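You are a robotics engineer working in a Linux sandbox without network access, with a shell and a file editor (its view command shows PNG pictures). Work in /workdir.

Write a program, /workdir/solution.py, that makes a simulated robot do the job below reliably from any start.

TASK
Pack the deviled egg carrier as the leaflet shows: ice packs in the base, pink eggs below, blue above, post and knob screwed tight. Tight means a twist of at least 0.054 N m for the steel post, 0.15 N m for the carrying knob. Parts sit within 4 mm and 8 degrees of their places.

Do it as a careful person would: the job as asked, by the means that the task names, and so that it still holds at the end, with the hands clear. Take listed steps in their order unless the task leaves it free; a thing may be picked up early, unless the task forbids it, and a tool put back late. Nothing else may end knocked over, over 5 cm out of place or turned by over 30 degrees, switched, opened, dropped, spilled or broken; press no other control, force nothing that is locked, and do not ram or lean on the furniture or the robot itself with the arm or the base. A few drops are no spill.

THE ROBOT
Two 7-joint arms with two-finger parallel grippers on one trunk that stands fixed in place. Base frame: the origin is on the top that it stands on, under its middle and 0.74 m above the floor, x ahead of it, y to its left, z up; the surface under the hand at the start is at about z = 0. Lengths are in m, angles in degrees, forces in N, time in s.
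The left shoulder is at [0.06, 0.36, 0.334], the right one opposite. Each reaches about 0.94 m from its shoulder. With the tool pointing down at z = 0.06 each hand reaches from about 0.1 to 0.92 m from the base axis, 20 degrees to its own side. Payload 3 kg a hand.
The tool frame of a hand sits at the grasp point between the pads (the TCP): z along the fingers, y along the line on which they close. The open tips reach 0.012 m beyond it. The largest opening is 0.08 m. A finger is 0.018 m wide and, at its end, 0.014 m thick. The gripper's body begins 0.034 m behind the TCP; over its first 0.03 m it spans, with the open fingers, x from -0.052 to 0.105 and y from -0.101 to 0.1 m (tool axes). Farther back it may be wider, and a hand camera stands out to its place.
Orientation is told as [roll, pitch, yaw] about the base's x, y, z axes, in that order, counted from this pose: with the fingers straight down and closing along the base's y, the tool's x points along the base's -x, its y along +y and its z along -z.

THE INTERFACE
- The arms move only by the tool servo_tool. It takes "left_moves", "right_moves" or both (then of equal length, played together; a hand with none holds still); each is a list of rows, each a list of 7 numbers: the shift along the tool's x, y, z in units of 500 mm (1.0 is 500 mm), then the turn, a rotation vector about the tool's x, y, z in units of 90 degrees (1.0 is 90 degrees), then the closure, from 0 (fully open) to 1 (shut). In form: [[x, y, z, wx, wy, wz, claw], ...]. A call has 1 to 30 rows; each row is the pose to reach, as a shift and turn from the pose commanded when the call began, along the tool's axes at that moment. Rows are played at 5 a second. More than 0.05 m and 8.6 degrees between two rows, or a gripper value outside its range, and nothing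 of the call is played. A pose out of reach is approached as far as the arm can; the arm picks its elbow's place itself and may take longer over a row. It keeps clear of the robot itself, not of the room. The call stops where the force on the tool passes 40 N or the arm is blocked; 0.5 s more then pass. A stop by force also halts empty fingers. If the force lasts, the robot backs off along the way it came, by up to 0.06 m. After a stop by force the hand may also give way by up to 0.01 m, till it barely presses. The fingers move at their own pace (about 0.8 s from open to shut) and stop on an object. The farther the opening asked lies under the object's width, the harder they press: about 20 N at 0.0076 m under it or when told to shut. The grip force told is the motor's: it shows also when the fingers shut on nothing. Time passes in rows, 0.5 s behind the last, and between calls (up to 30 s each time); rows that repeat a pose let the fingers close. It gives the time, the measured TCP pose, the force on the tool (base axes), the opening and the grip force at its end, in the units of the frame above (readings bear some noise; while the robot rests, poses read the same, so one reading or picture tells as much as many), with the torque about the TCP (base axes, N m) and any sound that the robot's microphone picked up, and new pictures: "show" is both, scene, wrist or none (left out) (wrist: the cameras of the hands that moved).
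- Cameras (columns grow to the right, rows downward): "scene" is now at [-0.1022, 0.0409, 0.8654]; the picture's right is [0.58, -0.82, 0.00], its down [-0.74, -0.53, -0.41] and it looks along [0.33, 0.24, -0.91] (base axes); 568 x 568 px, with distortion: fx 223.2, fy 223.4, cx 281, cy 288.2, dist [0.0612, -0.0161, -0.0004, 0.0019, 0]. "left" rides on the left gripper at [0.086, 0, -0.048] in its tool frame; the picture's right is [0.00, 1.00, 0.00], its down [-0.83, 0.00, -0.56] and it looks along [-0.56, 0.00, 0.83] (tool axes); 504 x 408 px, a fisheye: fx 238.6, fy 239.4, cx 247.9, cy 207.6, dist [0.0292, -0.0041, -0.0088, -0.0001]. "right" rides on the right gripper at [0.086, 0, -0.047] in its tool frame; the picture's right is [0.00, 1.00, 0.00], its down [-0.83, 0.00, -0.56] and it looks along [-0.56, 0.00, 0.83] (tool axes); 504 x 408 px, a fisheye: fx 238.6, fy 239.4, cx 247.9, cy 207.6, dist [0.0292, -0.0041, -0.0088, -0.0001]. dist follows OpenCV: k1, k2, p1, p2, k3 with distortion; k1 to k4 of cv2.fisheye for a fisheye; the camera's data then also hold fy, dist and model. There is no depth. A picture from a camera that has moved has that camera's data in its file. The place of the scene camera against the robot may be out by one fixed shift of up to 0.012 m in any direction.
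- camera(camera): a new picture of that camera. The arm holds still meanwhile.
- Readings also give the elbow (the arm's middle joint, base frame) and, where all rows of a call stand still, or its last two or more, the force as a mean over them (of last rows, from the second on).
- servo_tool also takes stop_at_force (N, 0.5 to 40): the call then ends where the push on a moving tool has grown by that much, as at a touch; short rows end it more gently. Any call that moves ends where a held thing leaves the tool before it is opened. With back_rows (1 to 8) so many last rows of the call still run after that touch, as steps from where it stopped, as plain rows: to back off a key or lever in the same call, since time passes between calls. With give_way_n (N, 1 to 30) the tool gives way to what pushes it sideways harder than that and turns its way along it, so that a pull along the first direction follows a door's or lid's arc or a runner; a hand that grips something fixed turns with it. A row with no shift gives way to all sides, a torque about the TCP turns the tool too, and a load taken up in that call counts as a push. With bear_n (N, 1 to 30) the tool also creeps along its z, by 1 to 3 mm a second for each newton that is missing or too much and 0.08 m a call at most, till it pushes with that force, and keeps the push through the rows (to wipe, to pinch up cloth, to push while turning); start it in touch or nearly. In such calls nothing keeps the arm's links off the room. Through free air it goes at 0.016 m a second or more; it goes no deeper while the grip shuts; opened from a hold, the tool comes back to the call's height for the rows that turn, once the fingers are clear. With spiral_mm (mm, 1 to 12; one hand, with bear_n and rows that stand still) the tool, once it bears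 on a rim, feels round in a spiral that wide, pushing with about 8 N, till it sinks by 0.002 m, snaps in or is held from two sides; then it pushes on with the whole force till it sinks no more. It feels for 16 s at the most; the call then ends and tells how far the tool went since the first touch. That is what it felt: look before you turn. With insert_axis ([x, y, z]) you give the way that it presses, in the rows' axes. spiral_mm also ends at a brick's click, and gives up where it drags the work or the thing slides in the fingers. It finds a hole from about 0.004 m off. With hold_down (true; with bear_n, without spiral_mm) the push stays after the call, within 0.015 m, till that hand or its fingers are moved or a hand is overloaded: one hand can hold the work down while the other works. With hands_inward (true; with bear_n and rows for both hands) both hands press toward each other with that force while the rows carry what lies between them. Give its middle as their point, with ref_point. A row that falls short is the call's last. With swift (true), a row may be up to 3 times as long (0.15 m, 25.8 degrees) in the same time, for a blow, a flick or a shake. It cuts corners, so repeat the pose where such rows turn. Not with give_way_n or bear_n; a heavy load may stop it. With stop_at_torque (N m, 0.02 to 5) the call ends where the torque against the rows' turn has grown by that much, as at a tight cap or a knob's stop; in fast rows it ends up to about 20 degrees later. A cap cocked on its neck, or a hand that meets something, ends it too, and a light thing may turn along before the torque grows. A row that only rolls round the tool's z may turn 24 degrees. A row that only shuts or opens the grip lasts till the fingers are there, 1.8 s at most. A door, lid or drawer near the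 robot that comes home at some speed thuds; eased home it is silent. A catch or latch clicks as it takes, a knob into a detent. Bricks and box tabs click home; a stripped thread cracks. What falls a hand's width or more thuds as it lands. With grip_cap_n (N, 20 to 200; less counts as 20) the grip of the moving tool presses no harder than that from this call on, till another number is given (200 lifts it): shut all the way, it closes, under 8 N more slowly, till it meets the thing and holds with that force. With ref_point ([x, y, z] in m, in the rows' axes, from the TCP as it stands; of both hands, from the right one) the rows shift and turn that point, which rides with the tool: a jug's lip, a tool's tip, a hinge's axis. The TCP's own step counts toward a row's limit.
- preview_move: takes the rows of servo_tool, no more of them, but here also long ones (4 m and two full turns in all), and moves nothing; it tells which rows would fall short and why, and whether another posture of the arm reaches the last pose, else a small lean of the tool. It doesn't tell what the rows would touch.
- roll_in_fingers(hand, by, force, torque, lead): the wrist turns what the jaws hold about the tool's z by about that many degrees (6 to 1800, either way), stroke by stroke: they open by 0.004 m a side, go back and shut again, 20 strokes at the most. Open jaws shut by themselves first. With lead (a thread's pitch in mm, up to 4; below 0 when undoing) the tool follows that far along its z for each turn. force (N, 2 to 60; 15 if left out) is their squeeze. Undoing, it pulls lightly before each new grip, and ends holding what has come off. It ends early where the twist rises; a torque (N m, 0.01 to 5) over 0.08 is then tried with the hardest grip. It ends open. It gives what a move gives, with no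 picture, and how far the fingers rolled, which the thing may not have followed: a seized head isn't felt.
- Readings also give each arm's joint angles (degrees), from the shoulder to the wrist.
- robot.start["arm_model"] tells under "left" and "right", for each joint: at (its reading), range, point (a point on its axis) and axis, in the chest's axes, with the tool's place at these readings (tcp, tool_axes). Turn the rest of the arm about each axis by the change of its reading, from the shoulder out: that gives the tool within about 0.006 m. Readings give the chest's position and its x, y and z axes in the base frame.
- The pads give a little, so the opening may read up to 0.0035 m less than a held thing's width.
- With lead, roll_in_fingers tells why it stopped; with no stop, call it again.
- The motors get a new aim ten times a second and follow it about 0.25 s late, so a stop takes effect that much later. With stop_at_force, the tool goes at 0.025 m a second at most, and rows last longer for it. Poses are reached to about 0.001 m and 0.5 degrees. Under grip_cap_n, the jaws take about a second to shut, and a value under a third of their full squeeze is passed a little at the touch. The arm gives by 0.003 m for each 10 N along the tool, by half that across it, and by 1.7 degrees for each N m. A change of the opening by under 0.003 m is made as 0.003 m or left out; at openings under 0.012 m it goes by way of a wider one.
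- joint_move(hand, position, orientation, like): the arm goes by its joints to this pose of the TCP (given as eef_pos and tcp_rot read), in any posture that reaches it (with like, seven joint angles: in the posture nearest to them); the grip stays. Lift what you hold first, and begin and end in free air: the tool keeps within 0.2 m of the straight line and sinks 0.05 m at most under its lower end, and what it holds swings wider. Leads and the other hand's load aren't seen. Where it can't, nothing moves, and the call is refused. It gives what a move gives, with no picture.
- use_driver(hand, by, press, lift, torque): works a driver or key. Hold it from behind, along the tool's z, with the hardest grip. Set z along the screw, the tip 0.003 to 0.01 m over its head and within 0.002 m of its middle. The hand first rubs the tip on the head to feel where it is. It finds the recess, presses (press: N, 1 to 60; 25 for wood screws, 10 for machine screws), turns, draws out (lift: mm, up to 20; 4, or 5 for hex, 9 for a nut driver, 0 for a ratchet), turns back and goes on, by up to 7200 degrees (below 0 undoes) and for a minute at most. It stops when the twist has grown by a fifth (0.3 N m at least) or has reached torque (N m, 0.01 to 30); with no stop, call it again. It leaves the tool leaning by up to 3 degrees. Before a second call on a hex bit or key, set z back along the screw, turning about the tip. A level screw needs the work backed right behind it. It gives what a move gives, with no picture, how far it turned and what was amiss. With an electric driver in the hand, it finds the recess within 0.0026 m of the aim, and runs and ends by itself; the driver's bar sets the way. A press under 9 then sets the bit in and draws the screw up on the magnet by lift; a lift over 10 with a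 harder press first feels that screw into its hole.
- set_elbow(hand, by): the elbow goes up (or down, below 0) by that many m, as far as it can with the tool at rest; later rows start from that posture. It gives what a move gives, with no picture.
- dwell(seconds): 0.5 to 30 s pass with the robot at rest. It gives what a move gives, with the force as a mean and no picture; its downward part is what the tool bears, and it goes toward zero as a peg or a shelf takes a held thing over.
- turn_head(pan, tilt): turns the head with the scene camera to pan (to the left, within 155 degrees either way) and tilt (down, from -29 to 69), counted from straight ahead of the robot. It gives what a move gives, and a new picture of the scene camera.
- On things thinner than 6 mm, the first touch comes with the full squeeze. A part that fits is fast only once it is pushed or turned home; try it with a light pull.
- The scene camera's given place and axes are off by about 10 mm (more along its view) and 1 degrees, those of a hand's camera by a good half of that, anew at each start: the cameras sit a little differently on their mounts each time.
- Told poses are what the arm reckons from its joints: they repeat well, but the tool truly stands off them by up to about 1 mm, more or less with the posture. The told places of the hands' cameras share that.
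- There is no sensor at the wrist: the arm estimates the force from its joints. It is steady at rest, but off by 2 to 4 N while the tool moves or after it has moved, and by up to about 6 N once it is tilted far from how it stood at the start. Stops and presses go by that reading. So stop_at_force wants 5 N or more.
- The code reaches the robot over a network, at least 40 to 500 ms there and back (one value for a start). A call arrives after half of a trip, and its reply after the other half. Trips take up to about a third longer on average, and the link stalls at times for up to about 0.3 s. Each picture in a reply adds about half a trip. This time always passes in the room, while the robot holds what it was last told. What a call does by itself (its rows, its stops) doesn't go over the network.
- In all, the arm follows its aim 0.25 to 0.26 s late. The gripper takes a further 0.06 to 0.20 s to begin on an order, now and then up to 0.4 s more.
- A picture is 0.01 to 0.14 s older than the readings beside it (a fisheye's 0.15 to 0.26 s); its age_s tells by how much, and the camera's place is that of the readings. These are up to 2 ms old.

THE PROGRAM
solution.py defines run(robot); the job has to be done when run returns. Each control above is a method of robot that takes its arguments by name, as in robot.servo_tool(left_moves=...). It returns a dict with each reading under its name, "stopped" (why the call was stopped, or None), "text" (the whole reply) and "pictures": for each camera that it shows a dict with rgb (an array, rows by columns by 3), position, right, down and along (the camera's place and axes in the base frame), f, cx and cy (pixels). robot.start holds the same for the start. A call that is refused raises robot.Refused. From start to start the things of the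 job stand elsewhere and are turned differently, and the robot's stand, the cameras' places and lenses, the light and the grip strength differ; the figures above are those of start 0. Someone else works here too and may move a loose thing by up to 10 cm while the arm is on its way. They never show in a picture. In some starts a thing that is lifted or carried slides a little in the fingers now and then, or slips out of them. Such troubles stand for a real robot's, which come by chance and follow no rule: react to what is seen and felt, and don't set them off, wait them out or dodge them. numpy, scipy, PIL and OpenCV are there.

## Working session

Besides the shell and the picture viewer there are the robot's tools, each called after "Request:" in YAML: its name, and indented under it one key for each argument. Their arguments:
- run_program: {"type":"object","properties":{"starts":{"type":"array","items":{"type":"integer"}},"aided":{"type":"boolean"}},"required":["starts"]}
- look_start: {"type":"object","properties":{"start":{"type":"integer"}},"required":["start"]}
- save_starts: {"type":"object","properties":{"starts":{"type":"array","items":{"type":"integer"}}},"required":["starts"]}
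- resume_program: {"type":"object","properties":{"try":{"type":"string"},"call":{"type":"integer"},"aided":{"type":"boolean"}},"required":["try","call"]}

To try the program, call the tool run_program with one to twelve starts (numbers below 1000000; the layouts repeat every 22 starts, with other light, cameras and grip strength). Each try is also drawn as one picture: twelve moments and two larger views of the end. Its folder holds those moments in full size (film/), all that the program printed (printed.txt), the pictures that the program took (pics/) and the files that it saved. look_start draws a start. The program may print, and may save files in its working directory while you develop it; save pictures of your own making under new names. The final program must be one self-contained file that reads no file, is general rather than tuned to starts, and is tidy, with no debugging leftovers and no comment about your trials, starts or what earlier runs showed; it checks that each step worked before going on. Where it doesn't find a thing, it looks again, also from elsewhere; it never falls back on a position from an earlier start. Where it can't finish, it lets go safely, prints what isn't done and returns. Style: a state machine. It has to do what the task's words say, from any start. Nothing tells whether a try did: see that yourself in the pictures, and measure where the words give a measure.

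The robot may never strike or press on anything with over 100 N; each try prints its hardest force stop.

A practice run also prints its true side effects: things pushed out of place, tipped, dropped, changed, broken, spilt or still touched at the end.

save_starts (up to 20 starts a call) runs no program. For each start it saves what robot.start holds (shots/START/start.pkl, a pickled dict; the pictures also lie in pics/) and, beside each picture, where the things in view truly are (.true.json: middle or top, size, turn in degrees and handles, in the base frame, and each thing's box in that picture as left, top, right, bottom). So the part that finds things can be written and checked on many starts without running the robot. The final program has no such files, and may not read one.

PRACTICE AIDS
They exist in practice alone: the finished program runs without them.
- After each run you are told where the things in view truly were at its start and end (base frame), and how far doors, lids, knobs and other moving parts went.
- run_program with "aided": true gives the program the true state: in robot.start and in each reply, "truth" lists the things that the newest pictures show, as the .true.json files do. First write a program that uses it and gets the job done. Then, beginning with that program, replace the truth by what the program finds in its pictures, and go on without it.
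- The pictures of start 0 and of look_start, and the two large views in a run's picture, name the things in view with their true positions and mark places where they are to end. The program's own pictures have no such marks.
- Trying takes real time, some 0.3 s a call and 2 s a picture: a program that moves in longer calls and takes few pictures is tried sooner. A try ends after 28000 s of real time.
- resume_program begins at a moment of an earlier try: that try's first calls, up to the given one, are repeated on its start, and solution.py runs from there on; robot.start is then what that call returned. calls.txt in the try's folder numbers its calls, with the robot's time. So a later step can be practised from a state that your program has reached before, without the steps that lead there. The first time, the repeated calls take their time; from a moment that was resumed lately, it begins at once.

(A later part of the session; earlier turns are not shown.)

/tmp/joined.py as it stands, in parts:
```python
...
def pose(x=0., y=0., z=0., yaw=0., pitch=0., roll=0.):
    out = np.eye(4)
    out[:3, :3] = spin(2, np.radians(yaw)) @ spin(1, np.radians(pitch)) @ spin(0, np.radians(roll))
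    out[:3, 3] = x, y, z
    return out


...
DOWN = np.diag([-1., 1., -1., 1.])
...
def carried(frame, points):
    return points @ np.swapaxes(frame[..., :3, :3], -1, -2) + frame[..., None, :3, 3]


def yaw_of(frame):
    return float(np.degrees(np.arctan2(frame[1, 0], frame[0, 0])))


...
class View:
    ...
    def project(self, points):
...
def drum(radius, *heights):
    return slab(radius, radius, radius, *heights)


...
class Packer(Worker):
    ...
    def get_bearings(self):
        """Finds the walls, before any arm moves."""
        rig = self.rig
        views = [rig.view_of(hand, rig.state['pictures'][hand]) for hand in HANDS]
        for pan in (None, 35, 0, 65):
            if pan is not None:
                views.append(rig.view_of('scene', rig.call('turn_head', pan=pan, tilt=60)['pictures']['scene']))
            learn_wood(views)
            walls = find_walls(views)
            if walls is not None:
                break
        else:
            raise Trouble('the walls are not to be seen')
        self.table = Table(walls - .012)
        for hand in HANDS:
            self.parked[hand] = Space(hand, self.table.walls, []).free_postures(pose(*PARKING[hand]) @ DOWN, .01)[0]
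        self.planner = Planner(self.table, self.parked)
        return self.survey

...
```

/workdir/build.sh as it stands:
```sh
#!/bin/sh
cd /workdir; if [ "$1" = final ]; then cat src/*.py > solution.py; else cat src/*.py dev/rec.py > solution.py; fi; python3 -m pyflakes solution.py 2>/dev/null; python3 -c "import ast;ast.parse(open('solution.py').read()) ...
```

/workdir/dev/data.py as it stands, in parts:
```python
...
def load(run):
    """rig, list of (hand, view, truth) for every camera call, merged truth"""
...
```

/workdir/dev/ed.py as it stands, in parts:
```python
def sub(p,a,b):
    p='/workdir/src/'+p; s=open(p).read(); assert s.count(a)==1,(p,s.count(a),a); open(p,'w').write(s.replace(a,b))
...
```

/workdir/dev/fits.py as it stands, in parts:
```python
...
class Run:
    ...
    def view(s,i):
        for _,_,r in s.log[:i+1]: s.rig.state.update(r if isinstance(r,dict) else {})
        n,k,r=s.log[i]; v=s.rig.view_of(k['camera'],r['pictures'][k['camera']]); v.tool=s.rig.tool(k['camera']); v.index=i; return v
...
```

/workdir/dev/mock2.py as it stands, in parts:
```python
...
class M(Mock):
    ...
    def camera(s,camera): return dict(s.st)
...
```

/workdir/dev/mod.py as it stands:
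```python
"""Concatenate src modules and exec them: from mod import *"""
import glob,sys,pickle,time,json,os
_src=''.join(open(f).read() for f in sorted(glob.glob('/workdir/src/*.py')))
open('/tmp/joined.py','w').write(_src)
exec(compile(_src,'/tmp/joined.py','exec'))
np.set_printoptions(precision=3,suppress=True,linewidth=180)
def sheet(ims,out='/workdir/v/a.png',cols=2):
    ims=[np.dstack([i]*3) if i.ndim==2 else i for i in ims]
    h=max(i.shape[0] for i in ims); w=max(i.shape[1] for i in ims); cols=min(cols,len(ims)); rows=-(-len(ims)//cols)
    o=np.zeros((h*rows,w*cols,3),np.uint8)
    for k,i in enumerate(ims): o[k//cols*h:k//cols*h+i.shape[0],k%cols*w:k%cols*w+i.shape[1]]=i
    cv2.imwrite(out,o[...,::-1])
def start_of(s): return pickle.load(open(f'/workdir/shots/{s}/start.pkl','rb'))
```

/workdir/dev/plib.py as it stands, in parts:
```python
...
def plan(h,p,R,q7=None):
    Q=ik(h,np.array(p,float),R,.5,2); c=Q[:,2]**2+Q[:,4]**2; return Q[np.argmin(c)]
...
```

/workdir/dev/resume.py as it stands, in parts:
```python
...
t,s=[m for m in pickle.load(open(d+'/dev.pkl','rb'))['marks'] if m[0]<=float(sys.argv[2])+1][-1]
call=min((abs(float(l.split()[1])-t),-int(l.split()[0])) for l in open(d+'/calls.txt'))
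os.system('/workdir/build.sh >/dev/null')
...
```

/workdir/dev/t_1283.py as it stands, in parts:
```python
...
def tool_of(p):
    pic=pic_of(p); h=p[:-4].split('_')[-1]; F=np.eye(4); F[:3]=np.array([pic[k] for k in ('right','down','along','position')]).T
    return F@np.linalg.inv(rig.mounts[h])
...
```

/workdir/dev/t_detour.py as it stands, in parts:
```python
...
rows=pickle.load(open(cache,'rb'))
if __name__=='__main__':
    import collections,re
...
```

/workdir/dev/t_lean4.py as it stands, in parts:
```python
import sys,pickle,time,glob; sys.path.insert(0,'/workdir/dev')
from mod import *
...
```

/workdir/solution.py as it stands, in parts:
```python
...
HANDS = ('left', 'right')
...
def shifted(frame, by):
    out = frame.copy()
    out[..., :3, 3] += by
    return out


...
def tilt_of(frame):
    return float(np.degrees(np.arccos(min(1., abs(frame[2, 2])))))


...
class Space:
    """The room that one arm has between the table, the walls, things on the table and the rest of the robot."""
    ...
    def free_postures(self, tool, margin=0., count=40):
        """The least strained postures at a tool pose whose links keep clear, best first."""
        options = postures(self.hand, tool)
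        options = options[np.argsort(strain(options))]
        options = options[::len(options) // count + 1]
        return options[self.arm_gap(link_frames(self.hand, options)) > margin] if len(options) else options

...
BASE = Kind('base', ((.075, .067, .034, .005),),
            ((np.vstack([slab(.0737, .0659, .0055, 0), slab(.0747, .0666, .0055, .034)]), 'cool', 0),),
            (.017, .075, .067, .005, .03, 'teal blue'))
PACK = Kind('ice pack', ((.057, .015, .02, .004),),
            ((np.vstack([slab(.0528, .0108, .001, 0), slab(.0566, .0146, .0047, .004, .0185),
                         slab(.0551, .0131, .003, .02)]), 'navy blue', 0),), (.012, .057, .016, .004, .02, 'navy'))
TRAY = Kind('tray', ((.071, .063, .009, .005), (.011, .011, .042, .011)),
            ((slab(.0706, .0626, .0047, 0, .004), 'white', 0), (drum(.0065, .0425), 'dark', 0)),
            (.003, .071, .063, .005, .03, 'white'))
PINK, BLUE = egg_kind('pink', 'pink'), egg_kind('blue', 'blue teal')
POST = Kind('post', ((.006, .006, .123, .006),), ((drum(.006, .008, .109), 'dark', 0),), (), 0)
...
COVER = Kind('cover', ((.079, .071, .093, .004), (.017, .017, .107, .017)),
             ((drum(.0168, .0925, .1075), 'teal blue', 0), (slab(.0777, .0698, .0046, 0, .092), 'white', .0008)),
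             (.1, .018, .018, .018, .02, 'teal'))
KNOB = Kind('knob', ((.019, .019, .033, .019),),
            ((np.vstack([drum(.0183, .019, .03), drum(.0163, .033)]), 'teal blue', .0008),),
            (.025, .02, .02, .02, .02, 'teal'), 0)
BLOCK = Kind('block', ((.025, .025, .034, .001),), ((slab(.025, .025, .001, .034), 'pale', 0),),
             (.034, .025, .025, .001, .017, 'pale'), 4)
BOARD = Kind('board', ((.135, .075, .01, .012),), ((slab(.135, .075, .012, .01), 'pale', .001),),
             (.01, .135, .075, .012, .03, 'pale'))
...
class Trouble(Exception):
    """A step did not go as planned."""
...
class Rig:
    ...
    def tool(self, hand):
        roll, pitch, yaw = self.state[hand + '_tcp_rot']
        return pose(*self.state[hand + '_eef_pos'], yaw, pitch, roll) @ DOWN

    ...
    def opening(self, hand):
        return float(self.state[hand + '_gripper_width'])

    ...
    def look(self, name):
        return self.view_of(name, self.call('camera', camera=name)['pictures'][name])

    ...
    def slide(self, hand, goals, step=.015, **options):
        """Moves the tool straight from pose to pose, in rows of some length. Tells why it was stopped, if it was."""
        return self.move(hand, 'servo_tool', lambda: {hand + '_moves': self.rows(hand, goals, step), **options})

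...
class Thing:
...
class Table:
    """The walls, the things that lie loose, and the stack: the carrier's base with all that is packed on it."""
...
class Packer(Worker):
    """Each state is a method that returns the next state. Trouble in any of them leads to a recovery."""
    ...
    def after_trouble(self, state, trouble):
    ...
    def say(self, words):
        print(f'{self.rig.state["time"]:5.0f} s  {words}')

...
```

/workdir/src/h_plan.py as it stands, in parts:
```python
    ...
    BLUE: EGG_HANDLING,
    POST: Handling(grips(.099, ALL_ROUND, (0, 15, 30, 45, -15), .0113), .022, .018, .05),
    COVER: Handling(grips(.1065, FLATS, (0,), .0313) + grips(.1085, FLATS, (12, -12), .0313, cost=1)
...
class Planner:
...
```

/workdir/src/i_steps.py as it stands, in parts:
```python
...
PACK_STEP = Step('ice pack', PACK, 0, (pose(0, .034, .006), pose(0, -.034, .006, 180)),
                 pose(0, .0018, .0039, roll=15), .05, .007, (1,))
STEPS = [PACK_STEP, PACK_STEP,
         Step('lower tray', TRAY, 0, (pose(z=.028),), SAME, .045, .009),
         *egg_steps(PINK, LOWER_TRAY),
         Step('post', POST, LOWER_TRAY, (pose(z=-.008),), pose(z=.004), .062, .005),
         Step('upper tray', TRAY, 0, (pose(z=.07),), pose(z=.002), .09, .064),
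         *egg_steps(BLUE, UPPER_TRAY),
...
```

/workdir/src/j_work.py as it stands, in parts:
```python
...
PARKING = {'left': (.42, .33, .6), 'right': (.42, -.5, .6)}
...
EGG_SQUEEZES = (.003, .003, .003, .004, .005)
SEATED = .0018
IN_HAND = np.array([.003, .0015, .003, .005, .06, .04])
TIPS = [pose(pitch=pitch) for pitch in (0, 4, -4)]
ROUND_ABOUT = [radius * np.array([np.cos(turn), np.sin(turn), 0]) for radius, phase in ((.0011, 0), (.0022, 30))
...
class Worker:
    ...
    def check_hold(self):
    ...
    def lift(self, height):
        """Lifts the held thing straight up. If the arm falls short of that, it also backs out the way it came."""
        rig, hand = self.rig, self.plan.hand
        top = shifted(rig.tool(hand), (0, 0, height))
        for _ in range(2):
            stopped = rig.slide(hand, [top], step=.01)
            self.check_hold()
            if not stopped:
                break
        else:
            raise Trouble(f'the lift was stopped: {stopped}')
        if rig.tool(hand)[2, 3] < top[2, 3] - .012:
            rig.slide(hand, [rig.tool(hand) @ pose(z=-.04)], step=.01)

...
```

View /workdir/v/a.png

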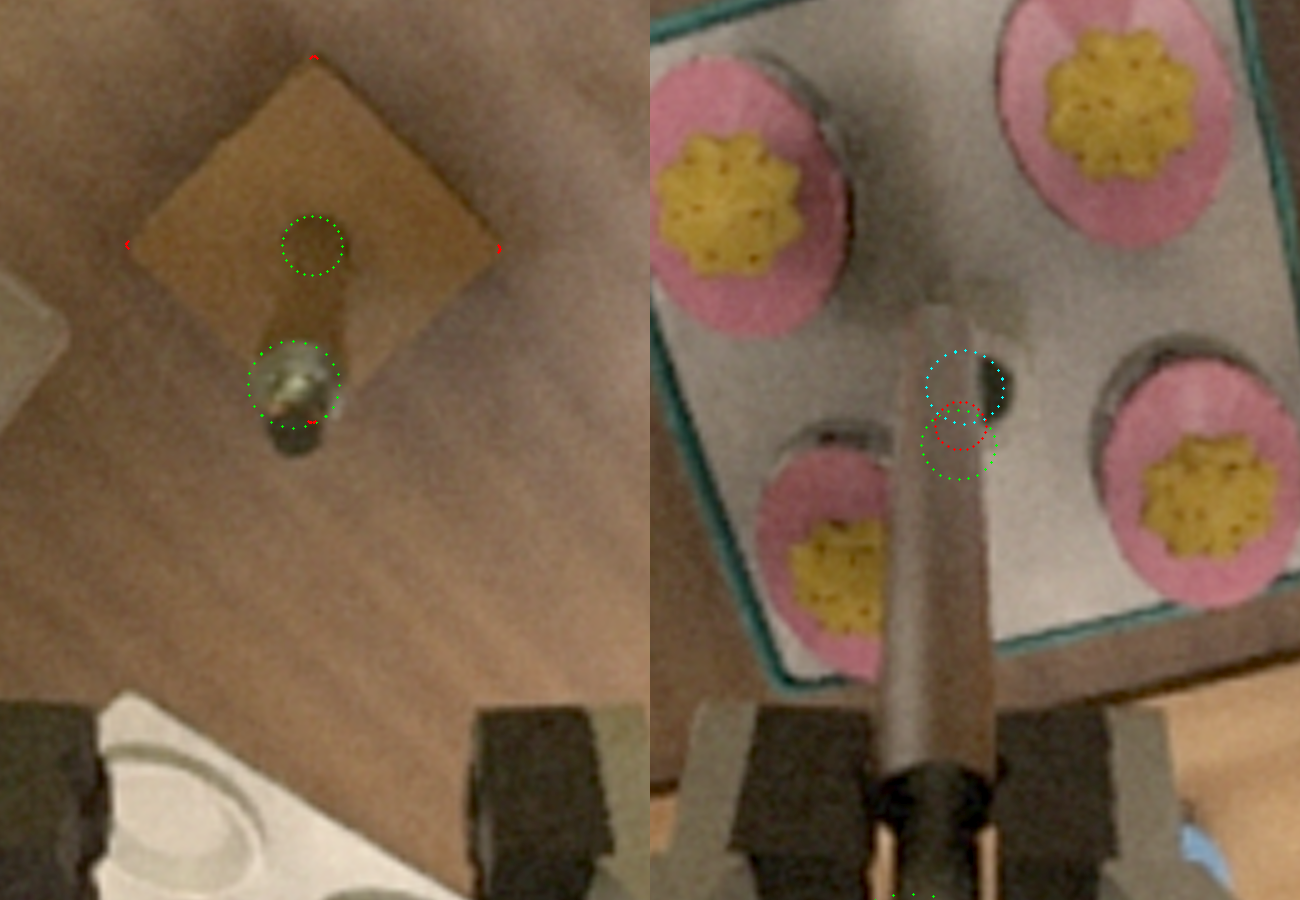

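```bash
cd /workdir; cat > dev/posts.py <<'E'
import sys,pickle,time,glob,re; sys.path.insert(0,'/workdir/dev')
from mod import *
from PIL import Image
def pic_of(p):
    pic=json.load(open(p[:-3]+'json')); pic['rgb']=np.array(Image.open(p).convert('RGB')); return pic
def held_posts():
    out=[]
    for d in sorted(glob.glob('runs/0[4-6]*_start*')):
        if not os.path.exists(d+'/printed.txt') or int(d[5:8])<49: continue
        m=re.search(r'(\d+) s  post is in place',open(d+'/printed.txt').read())
        if not m: continue
        cams=[float(l.split()[1]) for l in open(d+'/calls.txt') if l.split()[-1] in('camera','turn_head')]
        P=[p for p in sorted(glob.glob(d+'/pics/*.png')) if not p.split('/')[-1].startswith('000')]
        if len(P)!=len(cams): print('skip',d,len(P),len(cams)); continue
        k=max(i for i,t in enumerate(cams) if t<int(m[1])-1); out.append(P[k])
    return out
if __name__=='__main__':
    P=held_posts(); print(len(P)); ims=[]
    for p in P:
        pic=pic_of(p); im=cv2.resize(pic['rgb'][140:350,215:280],None,fx=2,fy=2,interpolation=cv2.INTER_CUBIC); im=(255*(im/255.)**.75).astype(np.uint8)
        cv2.putText(im,p.split('start')[1].split('/')[0]+' %d'%round(np.degrees(np.arccos(-pic['along'][2]))),(2,12),0,.45,(0,255,0)); ims.append(im)
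    sheet(ims,cols=15)
E
python3 dev/posts.py; ls runs/063_start1283; ls runs/053*/ | head -20; cat dev/resume.py | head -50
```

```text
19
calls.txt
film
film.png
pics
printed.txt
solution.py
runs/053_start660/:
calls.txt
dev.pkl
film
film.png
log.pkl
notes.txt
pics
printed.txt
solution.py

runs/053_start683/:
calls.txt
dev.pkl
film
film.png
log.pkl
notes.txt
pics
printed.txt
"""resume.py RUN TIME [STOP_AT] [probe file]: builds a solution that goes on from the last choose at or before that sim time."""
import sys,pickle,glob,os
d=sorted(glob.glob(f'/workdir/runs/*{sys.argv[1]}'))[-1]
t,s=[m for m in pickle.load(open(d+'/dev.pkl','rb'))['marks'] if m[0]<=float(sys.argv[2])+1][-1]
call=min((abs(float(l.split()[1])-t),-int(l.split()[0])) for l in open(d+'/calls.txt'))
os.system('/workdir/build.sh >/dev/null')
with open('/workdir/solution.py','a') as f:
    f.write(f'\nRESUME = {s!r}\n')
    if len(sys.argv)>3: f.write(f'STOP_AT = {sys.argv[3]}\n')
    if len(sys.argv)>4: f.write(open(sys.argv[4]).read())
print('try',os.path.basename(d),'call',-call[1],'time',t,'stack',len(s['stack']))
```

View /workdir/v/a.png

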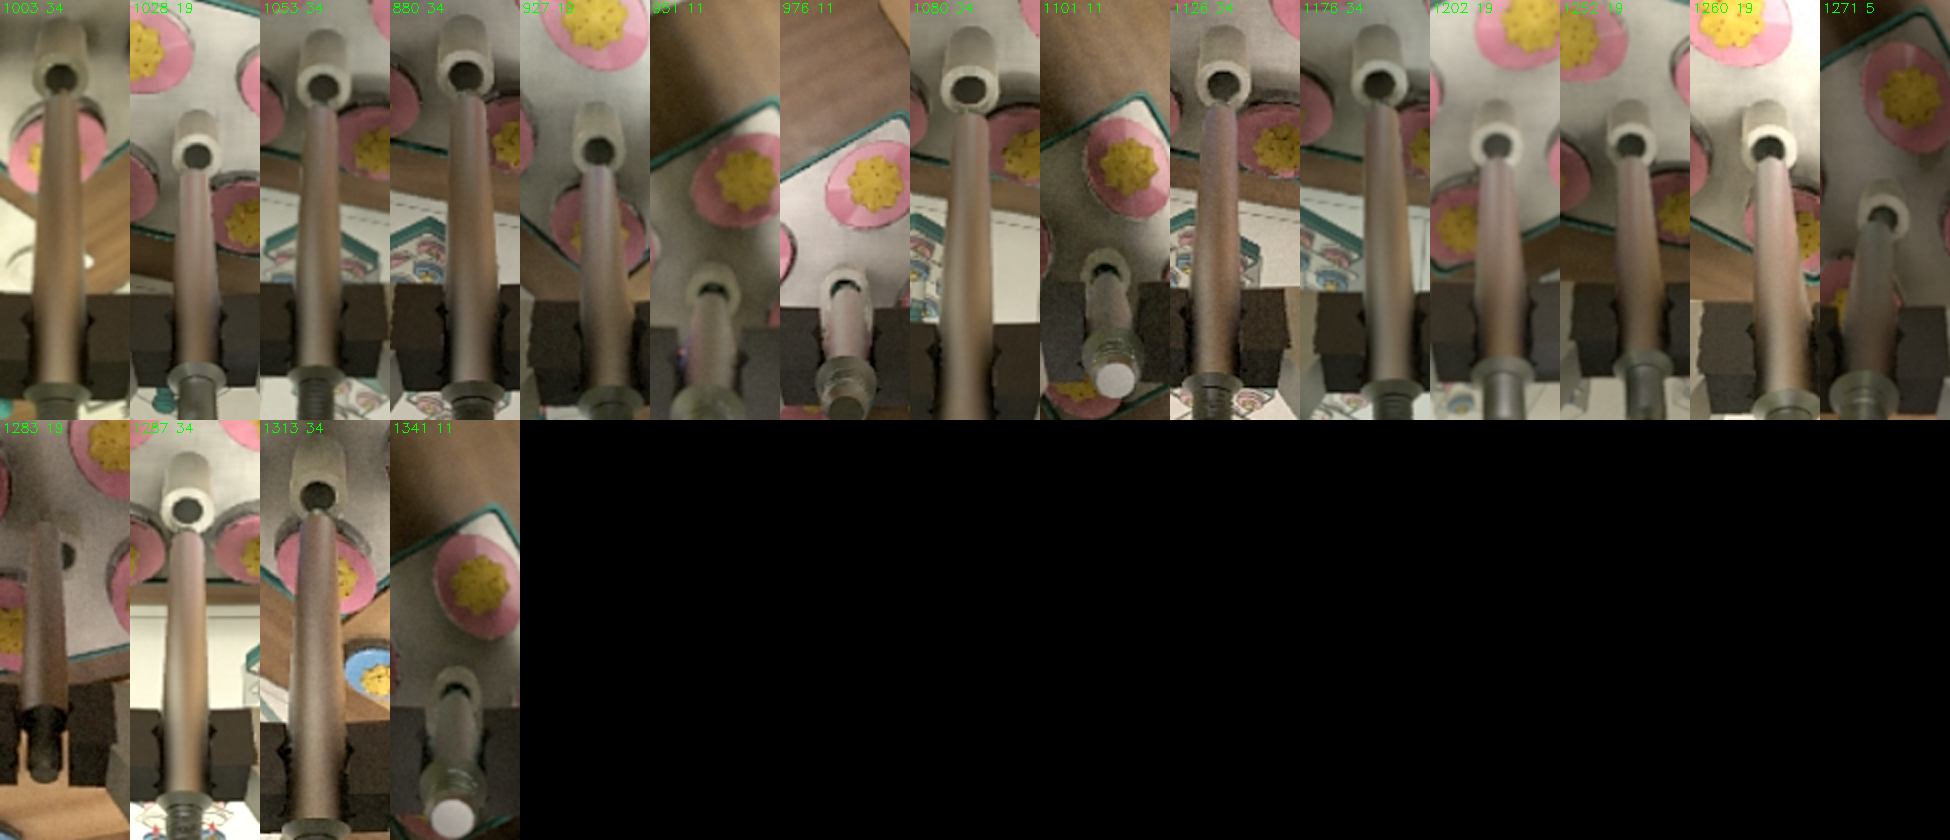

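```bash
cd /workdir; sed -n 1,110p src/c_view.py
```

```text
# ---------------------------------------------------------------------------------------------------------------------
# Pictures
# ---------------------------------------------------------------------------------------------------------------------

# Each material's range of tints, as log(red / green) and log(blue / green) counted from the table's wood.
TINTS = {'wood': ((.02, .06), (-.1, -.38)), 'white': ((-.27, .37), (-.24, .2)), 'teal': ((-.62, .35), (-2.5, .2)),
         'navy': ((-.68, .95), (-1., 1.2)), 'blue': ((-.48, .48), (-.68, .68)), 'pink': ((.04, .47), (.3, .56)),
         'yolk': ((-.07, -.6), (0, -1.5)), 'red': ((.6, -.1), (2., .2)), 'green': ((-.7, -.4), (-1.8, -.5))}
SHADES = {'pale': 3, 'dark': -2}


class Camera:
    """What is learnt about one camera: how it truly sits on its mount, and how it renders the table's wood."""

    def __init__(self):
        self.fix = np.zeros(6)
        self.wood = None


class View:
    """One picture with its geometry. Pixels that show the robot itself or the lens's border are masked out."""

    def __init__(self, picture, camera, robot_balls):
        self.camera = camera
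        self.rgb = np.asarray(picture['rgb'])
        self.told_place = np.array(picture['position'], float)
        axes = np.array([picture['right'], picture['down'], picture['along']], float).T
        self.told_axes = Rotation.from_matrix(axes).as_matrix()
        self.focal = np.array([picture['f'], picture['fy']])
        self.centre = np.array([picture['cx'], picture['cy']])
        self.dist = np.array(picture['dist'], float)
        self.fisheye = picture['model'] == 'fisheye'
        self.aim()
        self.clear = self.clear_pixels(robot_balls)
        red, green, blue = cv2.split(np.log(cv2.GaussianBlur(self.rgb.astype(np.float32), (0, 0), .7) + 3))
        self.tint = np.dstack([red - green, blue - green, (red + green + blue) / 3])

    @cached_property
    def shares(self):
        """For each material, how likely each pixel is to show it."""
        tints, weights = self.tint[..., :2] - self.camera.wood[:2].astype(np.float32), []
        for start, end in np.float32(list(TINTS.values())):
            along = ((tints - start) @ (end - start) / ((end - start) ** 2).sum()).clip(0, 1)
            miss = ((tints - start - along[..., None] * (end - start)) ** 2).sum(-1)
            weights.append(1 / (miss + .003) ** 2)
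        return dict(zip(TINTS, np.uint8(255 * (weights / np.sum(weights, 0)))))

    def likeness(self, look):
        """An image that is about 1 higher on surfaces of that look than beside them."""
        if look == 'cool':
            return ((np.float32(self.camera.wood[0] - .06) - self.tint[..., 0]) / .2).clip(0, 1)
        if look in SHADES:
            return SHADES[look] * self.tint[..., 2]
        return sum(self.shares[name] / np.float32(255) for name in look.split())

    def aim(self):
        self.place = self.told_place + self.told_axes @ self.camera.fix[:3]
        self.axes = self.told_axes @ cv2.Rodrigues(self.camera.fix[3:])[0]

    def project(self, points):
        seen, k = (points - self.place) @ self.axes, self.dist
        if self.fisheye:
            radius = np.hypot(seen[..., 0], seen[..., 1]) + 1e-12
            angle = np.arctan2(radius, seen[..., 2])
            bent = angle * np.polyval([*k[3::-1], 1], np.minimum(angle, 1.3) ** 2)
            return seen[..., :2] * (bent / radius)[..., None] * self.focal + self.centre
        flat = seen[..., :2] / np.maximum(seen[..., 2:], 1e-3)
        square = (flat ** 2).sum(-1, keepdims=True)
        bent = flat * np.polyval([k[4], k[1], k[0], 1], np.minimum(square, 3.5))
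        return (bent + 2 * flat * (flat @ k[[3, 2]])[..., None] + square * k[[3, 2]]) * self.focal + self.centre

    def sight(self, pixels):
        """Directions of a hand camera's pixels, in the camera's own axes."""
        flat = (pixels - self.centre) / self.focal
        bent = np.linalg.norm(flat, axis=-1, keepdims=True) + 1e-12
        angle = bent
        for _ in range(6):
            angle = bent / np.polyval([*self.dist[3::-1], 1], angle ** 2)
        return np.concatenate([flat * np.sin(angle) / bent, np.cos(angle)], -1)

    def clear_pixels(self, robot_balls):
        clear = np.full(self.rgb.shape[:2], 0 if self.fisheye else 1, np.uint8)
        if self.fisheye:
            cv2.circle(clear, tuple(int(v) for v in self.centre), int(1.08 * self.focal[0]), 1, -1)
            clear[int(self.centre[1] + .58 * self.focal[1]):] = 0
        clear[:2] = clear[-2:] = clear[:, :2] = clear[:, -2:] = 0
        turns = np.linspace(0, 2 * np.pi, 12, endpoint=False)
        for *middle, radius in robot_balls:
            way = np.array(middle) - self.place
            if way @ self.axes[:, 2] > radius / 2 and np.linalg.norm(way) > 1.5 * radius:
                across = np.linalg.svd(way[None])[2][1:]
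                rim = middle + 1.1 * radius * np.column_stack([np.cos(turns), np.sin(turns)]) @ across
                cv2.fillPoly(clear, [self.project(rim).clip(-3000, 3000).round().astype(np.int32)], 0)
        return clear

    def sample(self, image, points, pixels=None):
        """An image's values where points are seen, and whether they are in clear view."""
        pixels = self.project(points) if pixels is None else pixels
        grid = pixels.reshape(len(pixels), -1, 2).clip(-9, 3000).astype(np.float32)
        values = cv2.remap(image, grid, None, cv2.INTER_LINEAR).reshape(pixels.shape[:-1] + image.shape[2:])
        return values, cv2.remap(self.clear, grid, None, cv2.INTER_NEAREST).reshape(pixels.shape[:-1]) > 0


def table_grid(xs, ys, height=0.):
    return np.stack([*np.meshgrid(xs, ys, indexing='ij'), np.full((len(xs), len(ys)), height)], -1)


def learn_wood(views):
```

```bash
cd /workdir; cat > dev/t_held.py <<'E'
import sys; sys.path.insert(0,'/workdir/dev')
from t_1283 import *
v=view(N[361],.0113); T=tool_of(N[361]); print('fix',v.camera.fix)
post0=pose(*T[:3,3]-(0,0,.099),yaw_of(T@DOWN)); 
def rows(F):
    return [v.project(carried(F,drum(.004,0)))[:,1].min(), v.project(carried(F,drum(.0056,.008)))[:,1].min(), v.project(carried(F,drum(.0056,.109)))[:,1].min(), v.project(carried(F,drum(.004,.123)))[:,1].max()]
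print('nominal',rows(post0))
mv=lambda p: post0@pose(p[0],0,p[1]+.099,pitch=p[2])@pose(z=-.099)
obs=np.array([190.3,193.5,282.3,320.5])
r=least_squares(lambda p:(np.array(rows(mv(p)))-obs)*(1,.3,1,1),[0,0,0],x_scale=[.01,.01,5]); print(r.x,r.fun,'tip',mv(r.x)[:3,3]-post0[:3,3],'tool z in post frame',(np.linalg.inv(post0)@T)[:3,2],'cam',carried(np.linalg.inv(post0),v.place[None]))
for dz in (-.005,-.01,-.015,-.02):
    r=least_squares(lambda p:(np.array(rows(mv([p[0],dz,p[1]])))-obs)*(1,.3,1,1),[0,0],x_scale=[.01,5]); print(dz,r.x,r.fun)
E
python3 dev/t_held.py; grep -rn -i "slid\b\|slide\|slipp" runs/05[23]*/notes.txt | head -20; cat dev/fits.py | head -60
```

```text
fix [ 0.006  0.005 -0.006 -0.006 -0.006 -0.004]
nominal [np.float64(210.01685185529095), np.float64(211.68899200716075), np.float64(308.45983824287816), np.float64(354.69432432515646)]
[ 0.002 -0.021  7.248] [ 0.097 -0.338  0.013 -0.008] tip [-0.003 -0.01  -0.02 ] tool z in post frame [-0.259 -0.001 -0.966] cam [[-0.068  0.006  0.174]]
-0.005 [-0.011  1.906] [ 0.449 -0.478 -4.334  4.714]
-0.01 [-0.007  3.546] [ 0.29  -0.446 -2.797  3.055]
-0.015 [-0.003  5.185] [ 0.181 -0.403 -1.453  1.595]
-0.02 [0.001 6.83 ] [ 0.11  -0.352 -0.266  0.298]
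runs/052_start557/notes.txt:4:  88   162 s  trouble in take: the ice pack has slipped out of the fingers
runs/052_start557/notes.txt:45: 360   569 s  trouble in take: the post has slipped out of the fingers
runs/052_start586/notes.txt:31: 232   442 s  trouble in put: the pink egg has slipped out of the fingers
runs/052_start613/notes.txt:24: 204   330 s  trouble in put: the pink egg has slipped out of the fingers
runs/052_start613/notes.txt:48: 389   684 s  trouble in put: the blue egg has slipped out of the fingers
runs/052_start641/notes.txt:34: 280   434 s  trouble in take: the pink egg has slipped out of the fingers
runs/053_start683/notes.txt:16: 140   233 s  trouble in recover: the tray has slipped out of the fingers
runs/053_start832/notes.txt:8:  97   178 s  trouble in recover: the ice pack has slipped out of the fingers
runs/053_start832/notes.txt:60: 436   801 s  trouble in recover: the cover has slipped out of the fingers
"""fits.py RUN [filter]: the close fits of a run against the truth; replay(run, i) gives what is needed to redo one."""
import sys; sys.path.insert(0,'/workdir/dev')
from data import *
from calls import rundir, getlog
NAME={v.name:k for k,v in KINDS.items()}; KIND={v.name:v for v in KINDS.values()}
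def height(kind): return max(t[2] for t in kind.tiers)
def truth_of(log,i,kind,near):
    L=[t for t in log[i][2].get('truth') or [] if t['name']==NAME[kind.name]]
    return min(L,key=lambda t:np.linalg.norm(np.array(t['centre'])-near[:3,3])) if L else None
def err(kind,F,t):
    if F is None or t is None: return None
    c=(F@(0,0,height(kind)/2,1))[:3]; d=level(F)[:3,:3].T@(c-t['centre'])
    return np.r_[d*1000,wrapped(yaw_of(F)-t['yaw'],360/kind.turns) if kind.turns else 0,tilt_of(F),t['tilt']]
def fmt(e): return 'None' if e is None else '[%5.1f %5.1f %5.1f] yaw %5.1f tilt %4.1f/%4.1f'%tuple(e)
class Run:
    def __init__(s,name):
        s.dir=rundir(name); s.log=getlog(name); s.dev=pickle.load(open(s.dir+'/dev.pkl','rb')); s.fits=s.dev['fits']
        s.rig=Rig(Fake(s.log[0][2]))
        for n,(fix,wood) in s.dev['cams'].items(): s.rig.cameras[n].fix,s.rig.cameras[n].wood=fix,wood
    def view(s,i):
        for _,_,r in s.log[:i+1]: s.rig.state.update(r if isinstance(r,dict) else {})
        n,k,r=s.log[i]; v=s.rig.view_of(k['camera'],r['pictures'][k['camera']]); v.tool=s.rig.tool(k['camera']); v.index=i; return v
    def table(s,f):
        T=Table(None); T.loose=[Thing(KIND[n],F) for n,F in f['others']]; return T
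if __name__=='__main__':
    for name in sys.argv[1].split(','):
        R=Run(name)
        for j,f in enumerate(R.fits):
            i=f['views'][0] if f['views'] else None
            if i is None or len(f['views'])>1: continue
            kind=KIND[f['kind']]; t=truth_of(R.log,i,kind,f['guess'])
            line=f"{j:3d} c{i} s{f['step']} {f['state'][:6]:6s} {'held' if f['held'] else '    '} {f['kind']:9s} guess {fmt(err(kind,f['guess'],t))} | out {fmt(err(kind,f['out'],t))}"
            if len(sys.argv)<3 or all(w in line for w in sys.argv[2:]): print(line)
def draw(view,kind,frames,scale=2):
    im=cv2.resize(view.rgb,None,fx=scale,fy=scale,interpolation=cv2.INTER_CUBIC)
    for F,col in zip(frames,((255,0,0),(0,255,0),(255,255,0))):
        if F is None: continue
        for pts,_,_ in kind.outlines:
            for p in view.project(outline(view,carried(F,pts))[0]): cv2.circle(im,tuple(int(round((x+.5)*scale-.5)) for x in p),1,col,-1)
    return im
def surveys(R):
    used={i for f in R.fits for i in f['views']}; groups=[[]]
    for i,(n,k,r) in enumerate(R.log):
        if n=='camera' and k['camera']!='scene':
            if i in used or (groups[-1] and i-groups[-1][-1]>9): groups.append([])
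            if i not in used: groups[-1].append(i)
    return [g[:12] for g in groups if len(g)>=9]
```

```bash
cd /workdir; python3 - <<'E'
import sys; sys.path.insert(0,'dev')
from ed import *
sub('h_plan.py','.0113), .022, .018, .05),','.0113), .022, .018, .062),')
sub('i_steps.py','pose(z=.004), .062, .005),','pose(z=.004), .074, .005),')
sub('j_work.py','''SEATED = .0018
''','''SEATED = .0018
POST_SLIDE = .025  # how far the post can slide down in the fingers before it falls; both its holes are deeper
''')
sub('j_work.py','''                self.check_hold()
        raise Trouble(f'the {thing.kind.name} does not go down into its place')
''','''                self.check_hold()
            if thing.kind is POST and rig.tool(hand)[2, 3] - tool[2, 3] < POST_SLIDE:
                return
        raise Trouble(f'the {thing.kind.name} does not go down into its place')
''')
E
cat > dev/mkpost.py <<'E'
import sys,pickle,os
C,W,L=pickle.load(open('dev/c1283.pkl','rb')); d=pickle.load(open('worlds/x1151.pkl','rb'))
os.system('./build.sh final')
open('solution.py','a').write(f'''

def run(robot):
    HIGH = {sys.argv[1]}
    p = Packer(robot); rig = p.rig
    for h, (fix, wood) in { {h:(C[h][0].tolist(),C[h][1].tolist()) for h in C} }.items():
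        rig.cameras[h].fix, rig.cameras[h].wood = np.array(fix), np.array(wood)
    K = {{k.name: k for k in (BASE, PACK, TRAY, PINK, BLUE, POST, COVER, KNOB, BLOCK, BOARD)}}
    tb = p.table = Table(np.array({W.tolist()})); tb.stands = {[[float(x) for x in s] for s in d['stands']]}
    tb.loose = [Thing(K[k], np.array(F)) for k, F in {[(k,F.tolist()) for k,F in d['loose'] if k!='pink egg']}]
    B = pose(.2965, .1435, 0, -91); tb.stack = [Thing(BASE, B)] + [Thing(PACK, B @ s, True) for s in PACK_STEP.seats] + [Thing(TRAY, B @ pose(z=.028))]
    for st in STEPS[3:7]: tb.stack.append(Thing(PINK, tb.stack[3].frame @ st.seats[0]))
    for h in HANDS: p.parked[h] = Space(h, tb.walls, []).free_postures(pose(*PARKING[h]) @ DOWN, .01)[0]
    p.planner = Planner(tb, p.parked); p.tuned = True
    feel, grip, lift = p.feel_to, p.grip, p.lift
    def feel2(hand, tool):
        out = feel(hand, tool); print('feel', (rig.tool(hand) - tool)[:3, 3].round(4), round(rig.opening(hand), 4), rig.state['stopped'] and 'stop'); return out
    def grip2(hand, thing, width):
        if HIGH and not tb.stack[-1].kind is POST:
            rig.slide(hand, [shifted(rig.tool(hand), (0, 0, HIGH))], step=.005)
        grip(hand, thing, width); print('grip', rig.opening(hand), round(tilt_of(rig.tool(hand))))
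    def lift2(height):
        rig.look(p.plan.hand); lift(height - HIGH); rig.look(p.plan.hand)
    p.feel_to, p.grip, p.lift = feel2, grip2, lift2
    state = p.choose
    while state and not (tb.stack[-1].kind is POST and tb.stack[-1].home) and p.failures < 2:
        try:
            state = state()
        except Exception as trouble:
            p.say(f'trouble in {{state.__name__}}: {{trouble!r}}'); state = p.after_trouble(state, trouble)
''')
E
python3 dev/mkpost.py 0; python3 -c "import solution"
```

```text
2599 solution.py
```

Request:
resume_program:
  try: "063_start1283"
  call: 306

```text
start 1283: the program crashed; ended at 600 s after 0 calls; force stops 0; side effects: none; picture: runs/065_start1283/film.png
truly, at the start (base frame, m): carrier base middle [0.297, 0.145, 0.017], turned -90.0 degrees; ice pack middle [0.136, 0.121, 0.01], turned 32.0 degrees; ice pack middle [0.475, 0.148, 0.01], turned -88.0 degrees; egg tray middle [0.27, -0.036, 0.021], turned -86.0 degrees; pink deviled egg middle [0.411, 0.097, 0.016], turned 150.0 degrees; pink deviled egg middle [0.418, 0.242, 0.019], turned 6.0 degrees; pink deviled egg middle [0.311, 0.497, 0.016], turned -133.0 degrees; pink deviled egg middle [0.423, 0.519, 0.016], turned -119.0 degrees; egg tray middle [0.434, -0.041, 0.021], turned -83.0 degrees; blue deviled egg middle [0.153, 0.248, 0.016], turned 28.0 degrees; blue deviled egg middle [0.293, 0.307, 0.026], turned -98.0 degrees; blue deviled egg middle [0.414, 0.383, 0.026], turned 115.0 degrees; blue deviled egg middle [0.235, 0.401, 0.026], turned -61.0 degrees; clear cover middle [0.403, -0.255, 0.054], turned -176.0 degrees; steel post middle [0.263, -0.17, 0.066], turned -89.0 degrees; carrying knob middle [0.154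, -0.162, 0.017], turned 121.0 degrees
truly, at the end (base frame, m): carrier base middle [0.297, 0.143, 0.017], turned -91.0 degrees; egg tray middle [0.297, 0.143, 0.049], turned -90.0 degrees; pink deviled egg middle [0.26, 0.182, 0.047], turned 88.0 degrees; pink deviled egg middle [0.332, 0.182, 0.047], turned 91.0 degrees; pink deviled egg middle [0.333, 0.104, 0.047], turned 90.0 degrees; pink deviled egg middle [0.261, 0.105, 0.047], turned 91.0 degrees; egg tray middle [0.434, -0.041, 0.021], turned -83.0 degrees; blue deviled egg middle [0.145, -0.014, 0.016], turned 136.0 degrees; blue deviled egg middle [0.293, 0.307, 0.026], turned -98.0 degrees; blue deviled egg middle [0.414, 0.383, 0.026], turned 115.0 degrees; blue deviled egg middle [0.235, 0.401, 0.026], turned -61.0 degrees; clear cover middle [0.403, -0.255, 0.054], turned -176.0 degrees; steel post middle [0.263, -0.17, 0.066], turned -89.0 degrees; carrying knob middle [0.154, -0.162, 0.017], turned 121.0 degrees; serving board middle [0.352, 0.33, 0.005], turned -90.0 degrees; leaflet middle [0.622, 0.138, 0.133], turned -89.0 degrees
Traceback (most recent call last):
  File "solution.py", line 2604, in run
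    p = Packer(robot); rig = p.rig
  File "solution.py", line 2219, in __init__
    super().__init__(robot)
    ~~~~~~~~~~~~~~~~^^^^^^^
  File "solution.py", line 1910, in __init__
    self.rig = Rig(robot)
               ~~~^^^^^^^
  File "solution.py", line 996, in __init__
    picture, frame = robot.start['pictures'][hand], np.eye(4)
                     ~~~~~~~~~~~~~~~~~~~~~~~^^^^^^
KeyError: 'right'
```

```bash
cd /workdir; python3 - <<'E'
s=open('dev/mkpost.py').read()
s=s.replace("    p = Packer(robot); rig = p.rig\n","    robot.start['pictures']['right'] = robot.camera(camera='right')['pictures']['right']\n    p = Packer(robot); rig = p.rig\n")
open('dev/mkpost.py','w').write(s)
E
python3 dev/mkpost.py 0; python3 -c "import solution"; grep -n "pictures" dev/rec.py
```

```text
2599 solution.py
9:        if not all(h in (robot.start.get('pictures') or {}) for h in HANDS):
10:            pictures = {h: self.camera(camera=h)['pictures'][h] for h in HANDS}
11:            self.start = dict(self.dwell(seconds=.5), pictures=pictures); self.log[0] = ('start', {}, self.start)
```

Request:
resume_program:
  try: "063_start1283"
  call: 306

```text
start 1283: the program ran to its end; ended at 761 s after 40 calls; force stops 0; side effects: none; picture: runs/066_start1283/film.png
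truly, at the start (base frame, m): carrier base middle [0.297, 0.145, 0.017], turned -90.0 degrees; ice pack middle [0.136, 0.121, 0.01], turned 32.0 degrees; ice pack middle [0.475, 0.148, 0.01], turned -88.0 degrees; egg tray middle [0.27, -0.036, 0.021], turned -86.0 degrees; pink deviled egg middle [0.411, 0.097, 0.016], turned 150.0 degrees; pink deviled egg middle [0.418, 0.242, 0.019], turned 6.0 degrees; pink deviled egg middle [0.311, 0.497, 0.016], turned -133.0 degrees; pink deviled egg middle [0.423, 0.519, 0.016], turned -119.0 degrees; egg tray middle [0.434, -0.041, 0.021], turned -83.0 degrees; blue deviled egg middle [0.153, 0.248, 0.016], turned 28.0 degrees; blue deviled egg middle [0.293, 0.307, 0.026], turned -98.0 degrees; blue deviled egg middle [0.414, 0.383, 0.026], turned 115.0 degrees; blue deviled egg middle [0.235, 0.401, 0.026], turned -61.0 degrees; clear cover middle [0.403, -0.255, 0.054], turned -176.0 degrees; steel post middle [0.263, -0.17, 0.066], turned -89.0 degrees; carrying knob middle [0.154, -0.162, 0.017], turned 121.0 degrees
truly, at the end (base frame, m): carrier base middle [0.297, 0.143, 0.017], turned -91.0 degrees; egg tray middle [0.297, 0.143, 0.049], turned -90.0 degrees; pink deviled egg middle [0.26, 0.182, 0.047], turned 88.0 degrees; pink deviled egg middle [0.332, 0.182, 0.047], turned 91.0 degrees; pink deviled egg middle [0.333, 0.103, 0.047], turned 90.0 degrees; pink deviled egg middle [0.261, 0.104, 0.047], turned 90.0 degrees; egg tray middle [0.434, -0.041, 0.021], turned -83.0 degrees; blue deviled egg middle [0.145, -0.014, 0.016], turned 136.0 degrees; blue deviled egg middle [0.293, 0.307, 0.026], turned -98.0 degrees; blue deviled egg middle [0.414, 0.383, 0.026], turned 115.0 degrees; blue deviled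 egg middle [0.235, 0.401, 0.026], turned -61.0 degrees; clear cover middle [0.403, -0.255, 0.054], turned -176.0 degrees; steel post middle [0.297, 0.143, 0.082], turned -61.0 degrees; carrying knob middle [0.154, -0.162, 0.017], turned 121.0 degrees; serving board middle [0.352, 0.33, 0.005], turned -90.0 degrees; leaflet middle [0.622, 0.138, 0.133], turned -89.0 degrees
feel [-0.0007 -0.001   0.0005] 0.0331 None
grip 0.0113 15
feel [0.0003 0.0001 0.0035] 0.0113 stop
  635 s  post is in place
feel [-0.0002  0.0003 -0.    ] 0.0333 None
grip 0.0113 0
  760 s  post is tight
```

```bash
cd /workdir; sed -i 's/not (tb.stack\[-1\].kind is POST and tb.stack\[-1\].home)/not tb.stack[-1].kind is POST/' dev/mkpost.py; python3 dev/mkpost.py 0.018; python3 -c "import solution"
```

```text
2599 solution.py
```

Request:
resume_program:
  try: "063_start1283"
  call: 306

```text
start 1283: the program ran to its end; ended at 688 s after 57 calls; force stops 0; side effects: none; picture: runs/067_start1283/film.png
truly, at the start (base frame, m): carrier base middle [0.297, 0.145, 0.017], turned -90.0 degrees; ice pack middle [0.136, 0.121, 0.01], turned 32.0 degrees; ice pack middle [0.475, 0.148, 0.01], turned -88.0 degrees; egg tray middle [0.27, -0.036, 0.021], turned -86.0 degrees; pink deviled egg middle [0.411, 0.097, 0.016], turned 150.0 degrees; pink deviled egg middle [0.418, 0.242, 0.019], turned 6.0 degrees; pink deviled egg middle [0.311, 0.497, 0.016], turned -133.0 degrees; pink deviled egg middle [0.423, 0.519, 0.016], turned -119.0 degrees; egg tray middle [0.434, -0.041, 0.021], turned -83.0 degrees; blue deviled egg middle [0.153, 0.248, 0.016], turned 28.0 degrees; blue deviled egg middle [0.293, 0.307, 0.026], turned -98.0 degrees; blue deviled egg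 middle [0.414, 0.383, 0.026], turned 115.0 degrees; blue deviled egg middle [0.235, 0.401, 0.026], turned -61.0 degrees; clear cover middle [0.403, -0.255, 0.054], turned -176.0 degrees; steel post middle [0.263, -0.17, 0.066], turned -89.0 degrees; carrying knob middle [0.154, -0.162, 0.017], turned 121.0 degrees
truly, at the end (base frame, m): carrier base middle [0.296, 0.141, 0.017], turned -91.0 degrees; egg tray middle [0.296, 0.141, 0.049], turned -91.0 degrees; pink deviled egg middle [0.261, 0.181, 0.047], turned 88.0 degrees; pink deviled egg middle [0.333, 0.181, 0.047], turned 91.0 degrees; pink deviled egg middle [0.332, 0.102, 0.047], turned 90.0 degrees; pink deviled egg middle [0.26, 0.103, 0.047], turned 91.0 degrees; egg tray middle [0.434, -0.041, 0.021], turned -83.0 degrees; blue deviled egg middle [0.145, -0.014, 0.016], turned 136.0 degrees; blue deviled egg middle [0.293, 0.307, 0.026], turned -98.0 degrees; blue deviled egg middle [0.414, 0.383, 0.026], turned 115.0 degrees; blue deviled egg middle [0.235, 0.401, 0.026], turned -61.0 degrees; clear cover middle [0.403, -0.255, 0.054], turned -176.0 degrees; steel post middle [0.296, 0.141, 0.086], turned -61.0 degrees; carrying knob middle [0.154, -0.162, 0.017], turned 121.0 degrees; serving board middle [0.352, 0.33, 0.005], turned -90.0 degrees; leaflet middle [0.622, 0.138, 0.133], turned -89.0 degrees
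feel [ 0.      0.0003 -0.0007] 0.0331 None
grip 0.0107 15
feel [0.0005 0.     0.0211] 0.0107 stop
feel [-0.0003  0.0009  0.021 ] 0.0107 stop
feel [ 0.0003 -0.001   0.021 ] 0.0107 stop
feel [-0.0001  0.0007  0.0207] 0.0107 stop
feel [-0.0001  0.0003  0.0208] 0.0107 stop
feel [0.0004 0.0003 0.0207] 0.0107 stop
feel [-0.0006  0.0001  0.0205] 0.0107 stop
feel [-0.0002 -0.0002  0.0204] 0.0107 stop
feel [ 0.0003 -0.0001  0.0205] 0.0107 stop
feel [-0.0001  0.      0.0204] 0.0107 stop
feel [0.0004 0.0003 0.02  ] 0.0107 stop
feel [0.0001 0.0002 0.0202] 0.0107 stop
feel [-0.0003  0.0001  0.0201] 0.0107 stop
  688 s  post is in place
```

```bash
cd /workdir; ./build.sh final; cp solution.py dev/final_v4.py; awk 'length>120' solution.py; python3 -c "import solution; print('ok')"; diff dev/final_v3.py solution.py; tail -3 solution.py
```

```text
2599 solution.py
ok
1354c1354
<     POST: Handling(grips(.099, ALL_ROUND, (0, 15, 30, 45, -15), .0113), .022, .018, .05),
---
>     POST: Handling(grips(.099, ALL_ROUND, (0, 15, 30, 45, -15), .0113), .022, .018, .062),
1737c1737
<          Step('post', POST, LOWER_TRAY, (pose(z=-.008),), pose(z=.004), .062, .005),
---
>          Step('post', POST, LOWER_TRAY, (pose(z=-.008),), pose(z=.004), .074, .005),
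1886a1887
> POST_SLIDE = .025  # how far the post can slide down in the fingers before it falls; both its holes are deeper
2115a2117,2118
>             if thing.kind is POST and rig.tool(hand)[2, 3] - tool[2, 3] < POST_SLIDE:
>                 return

def run(robot):
    Packer(robot).run()
```

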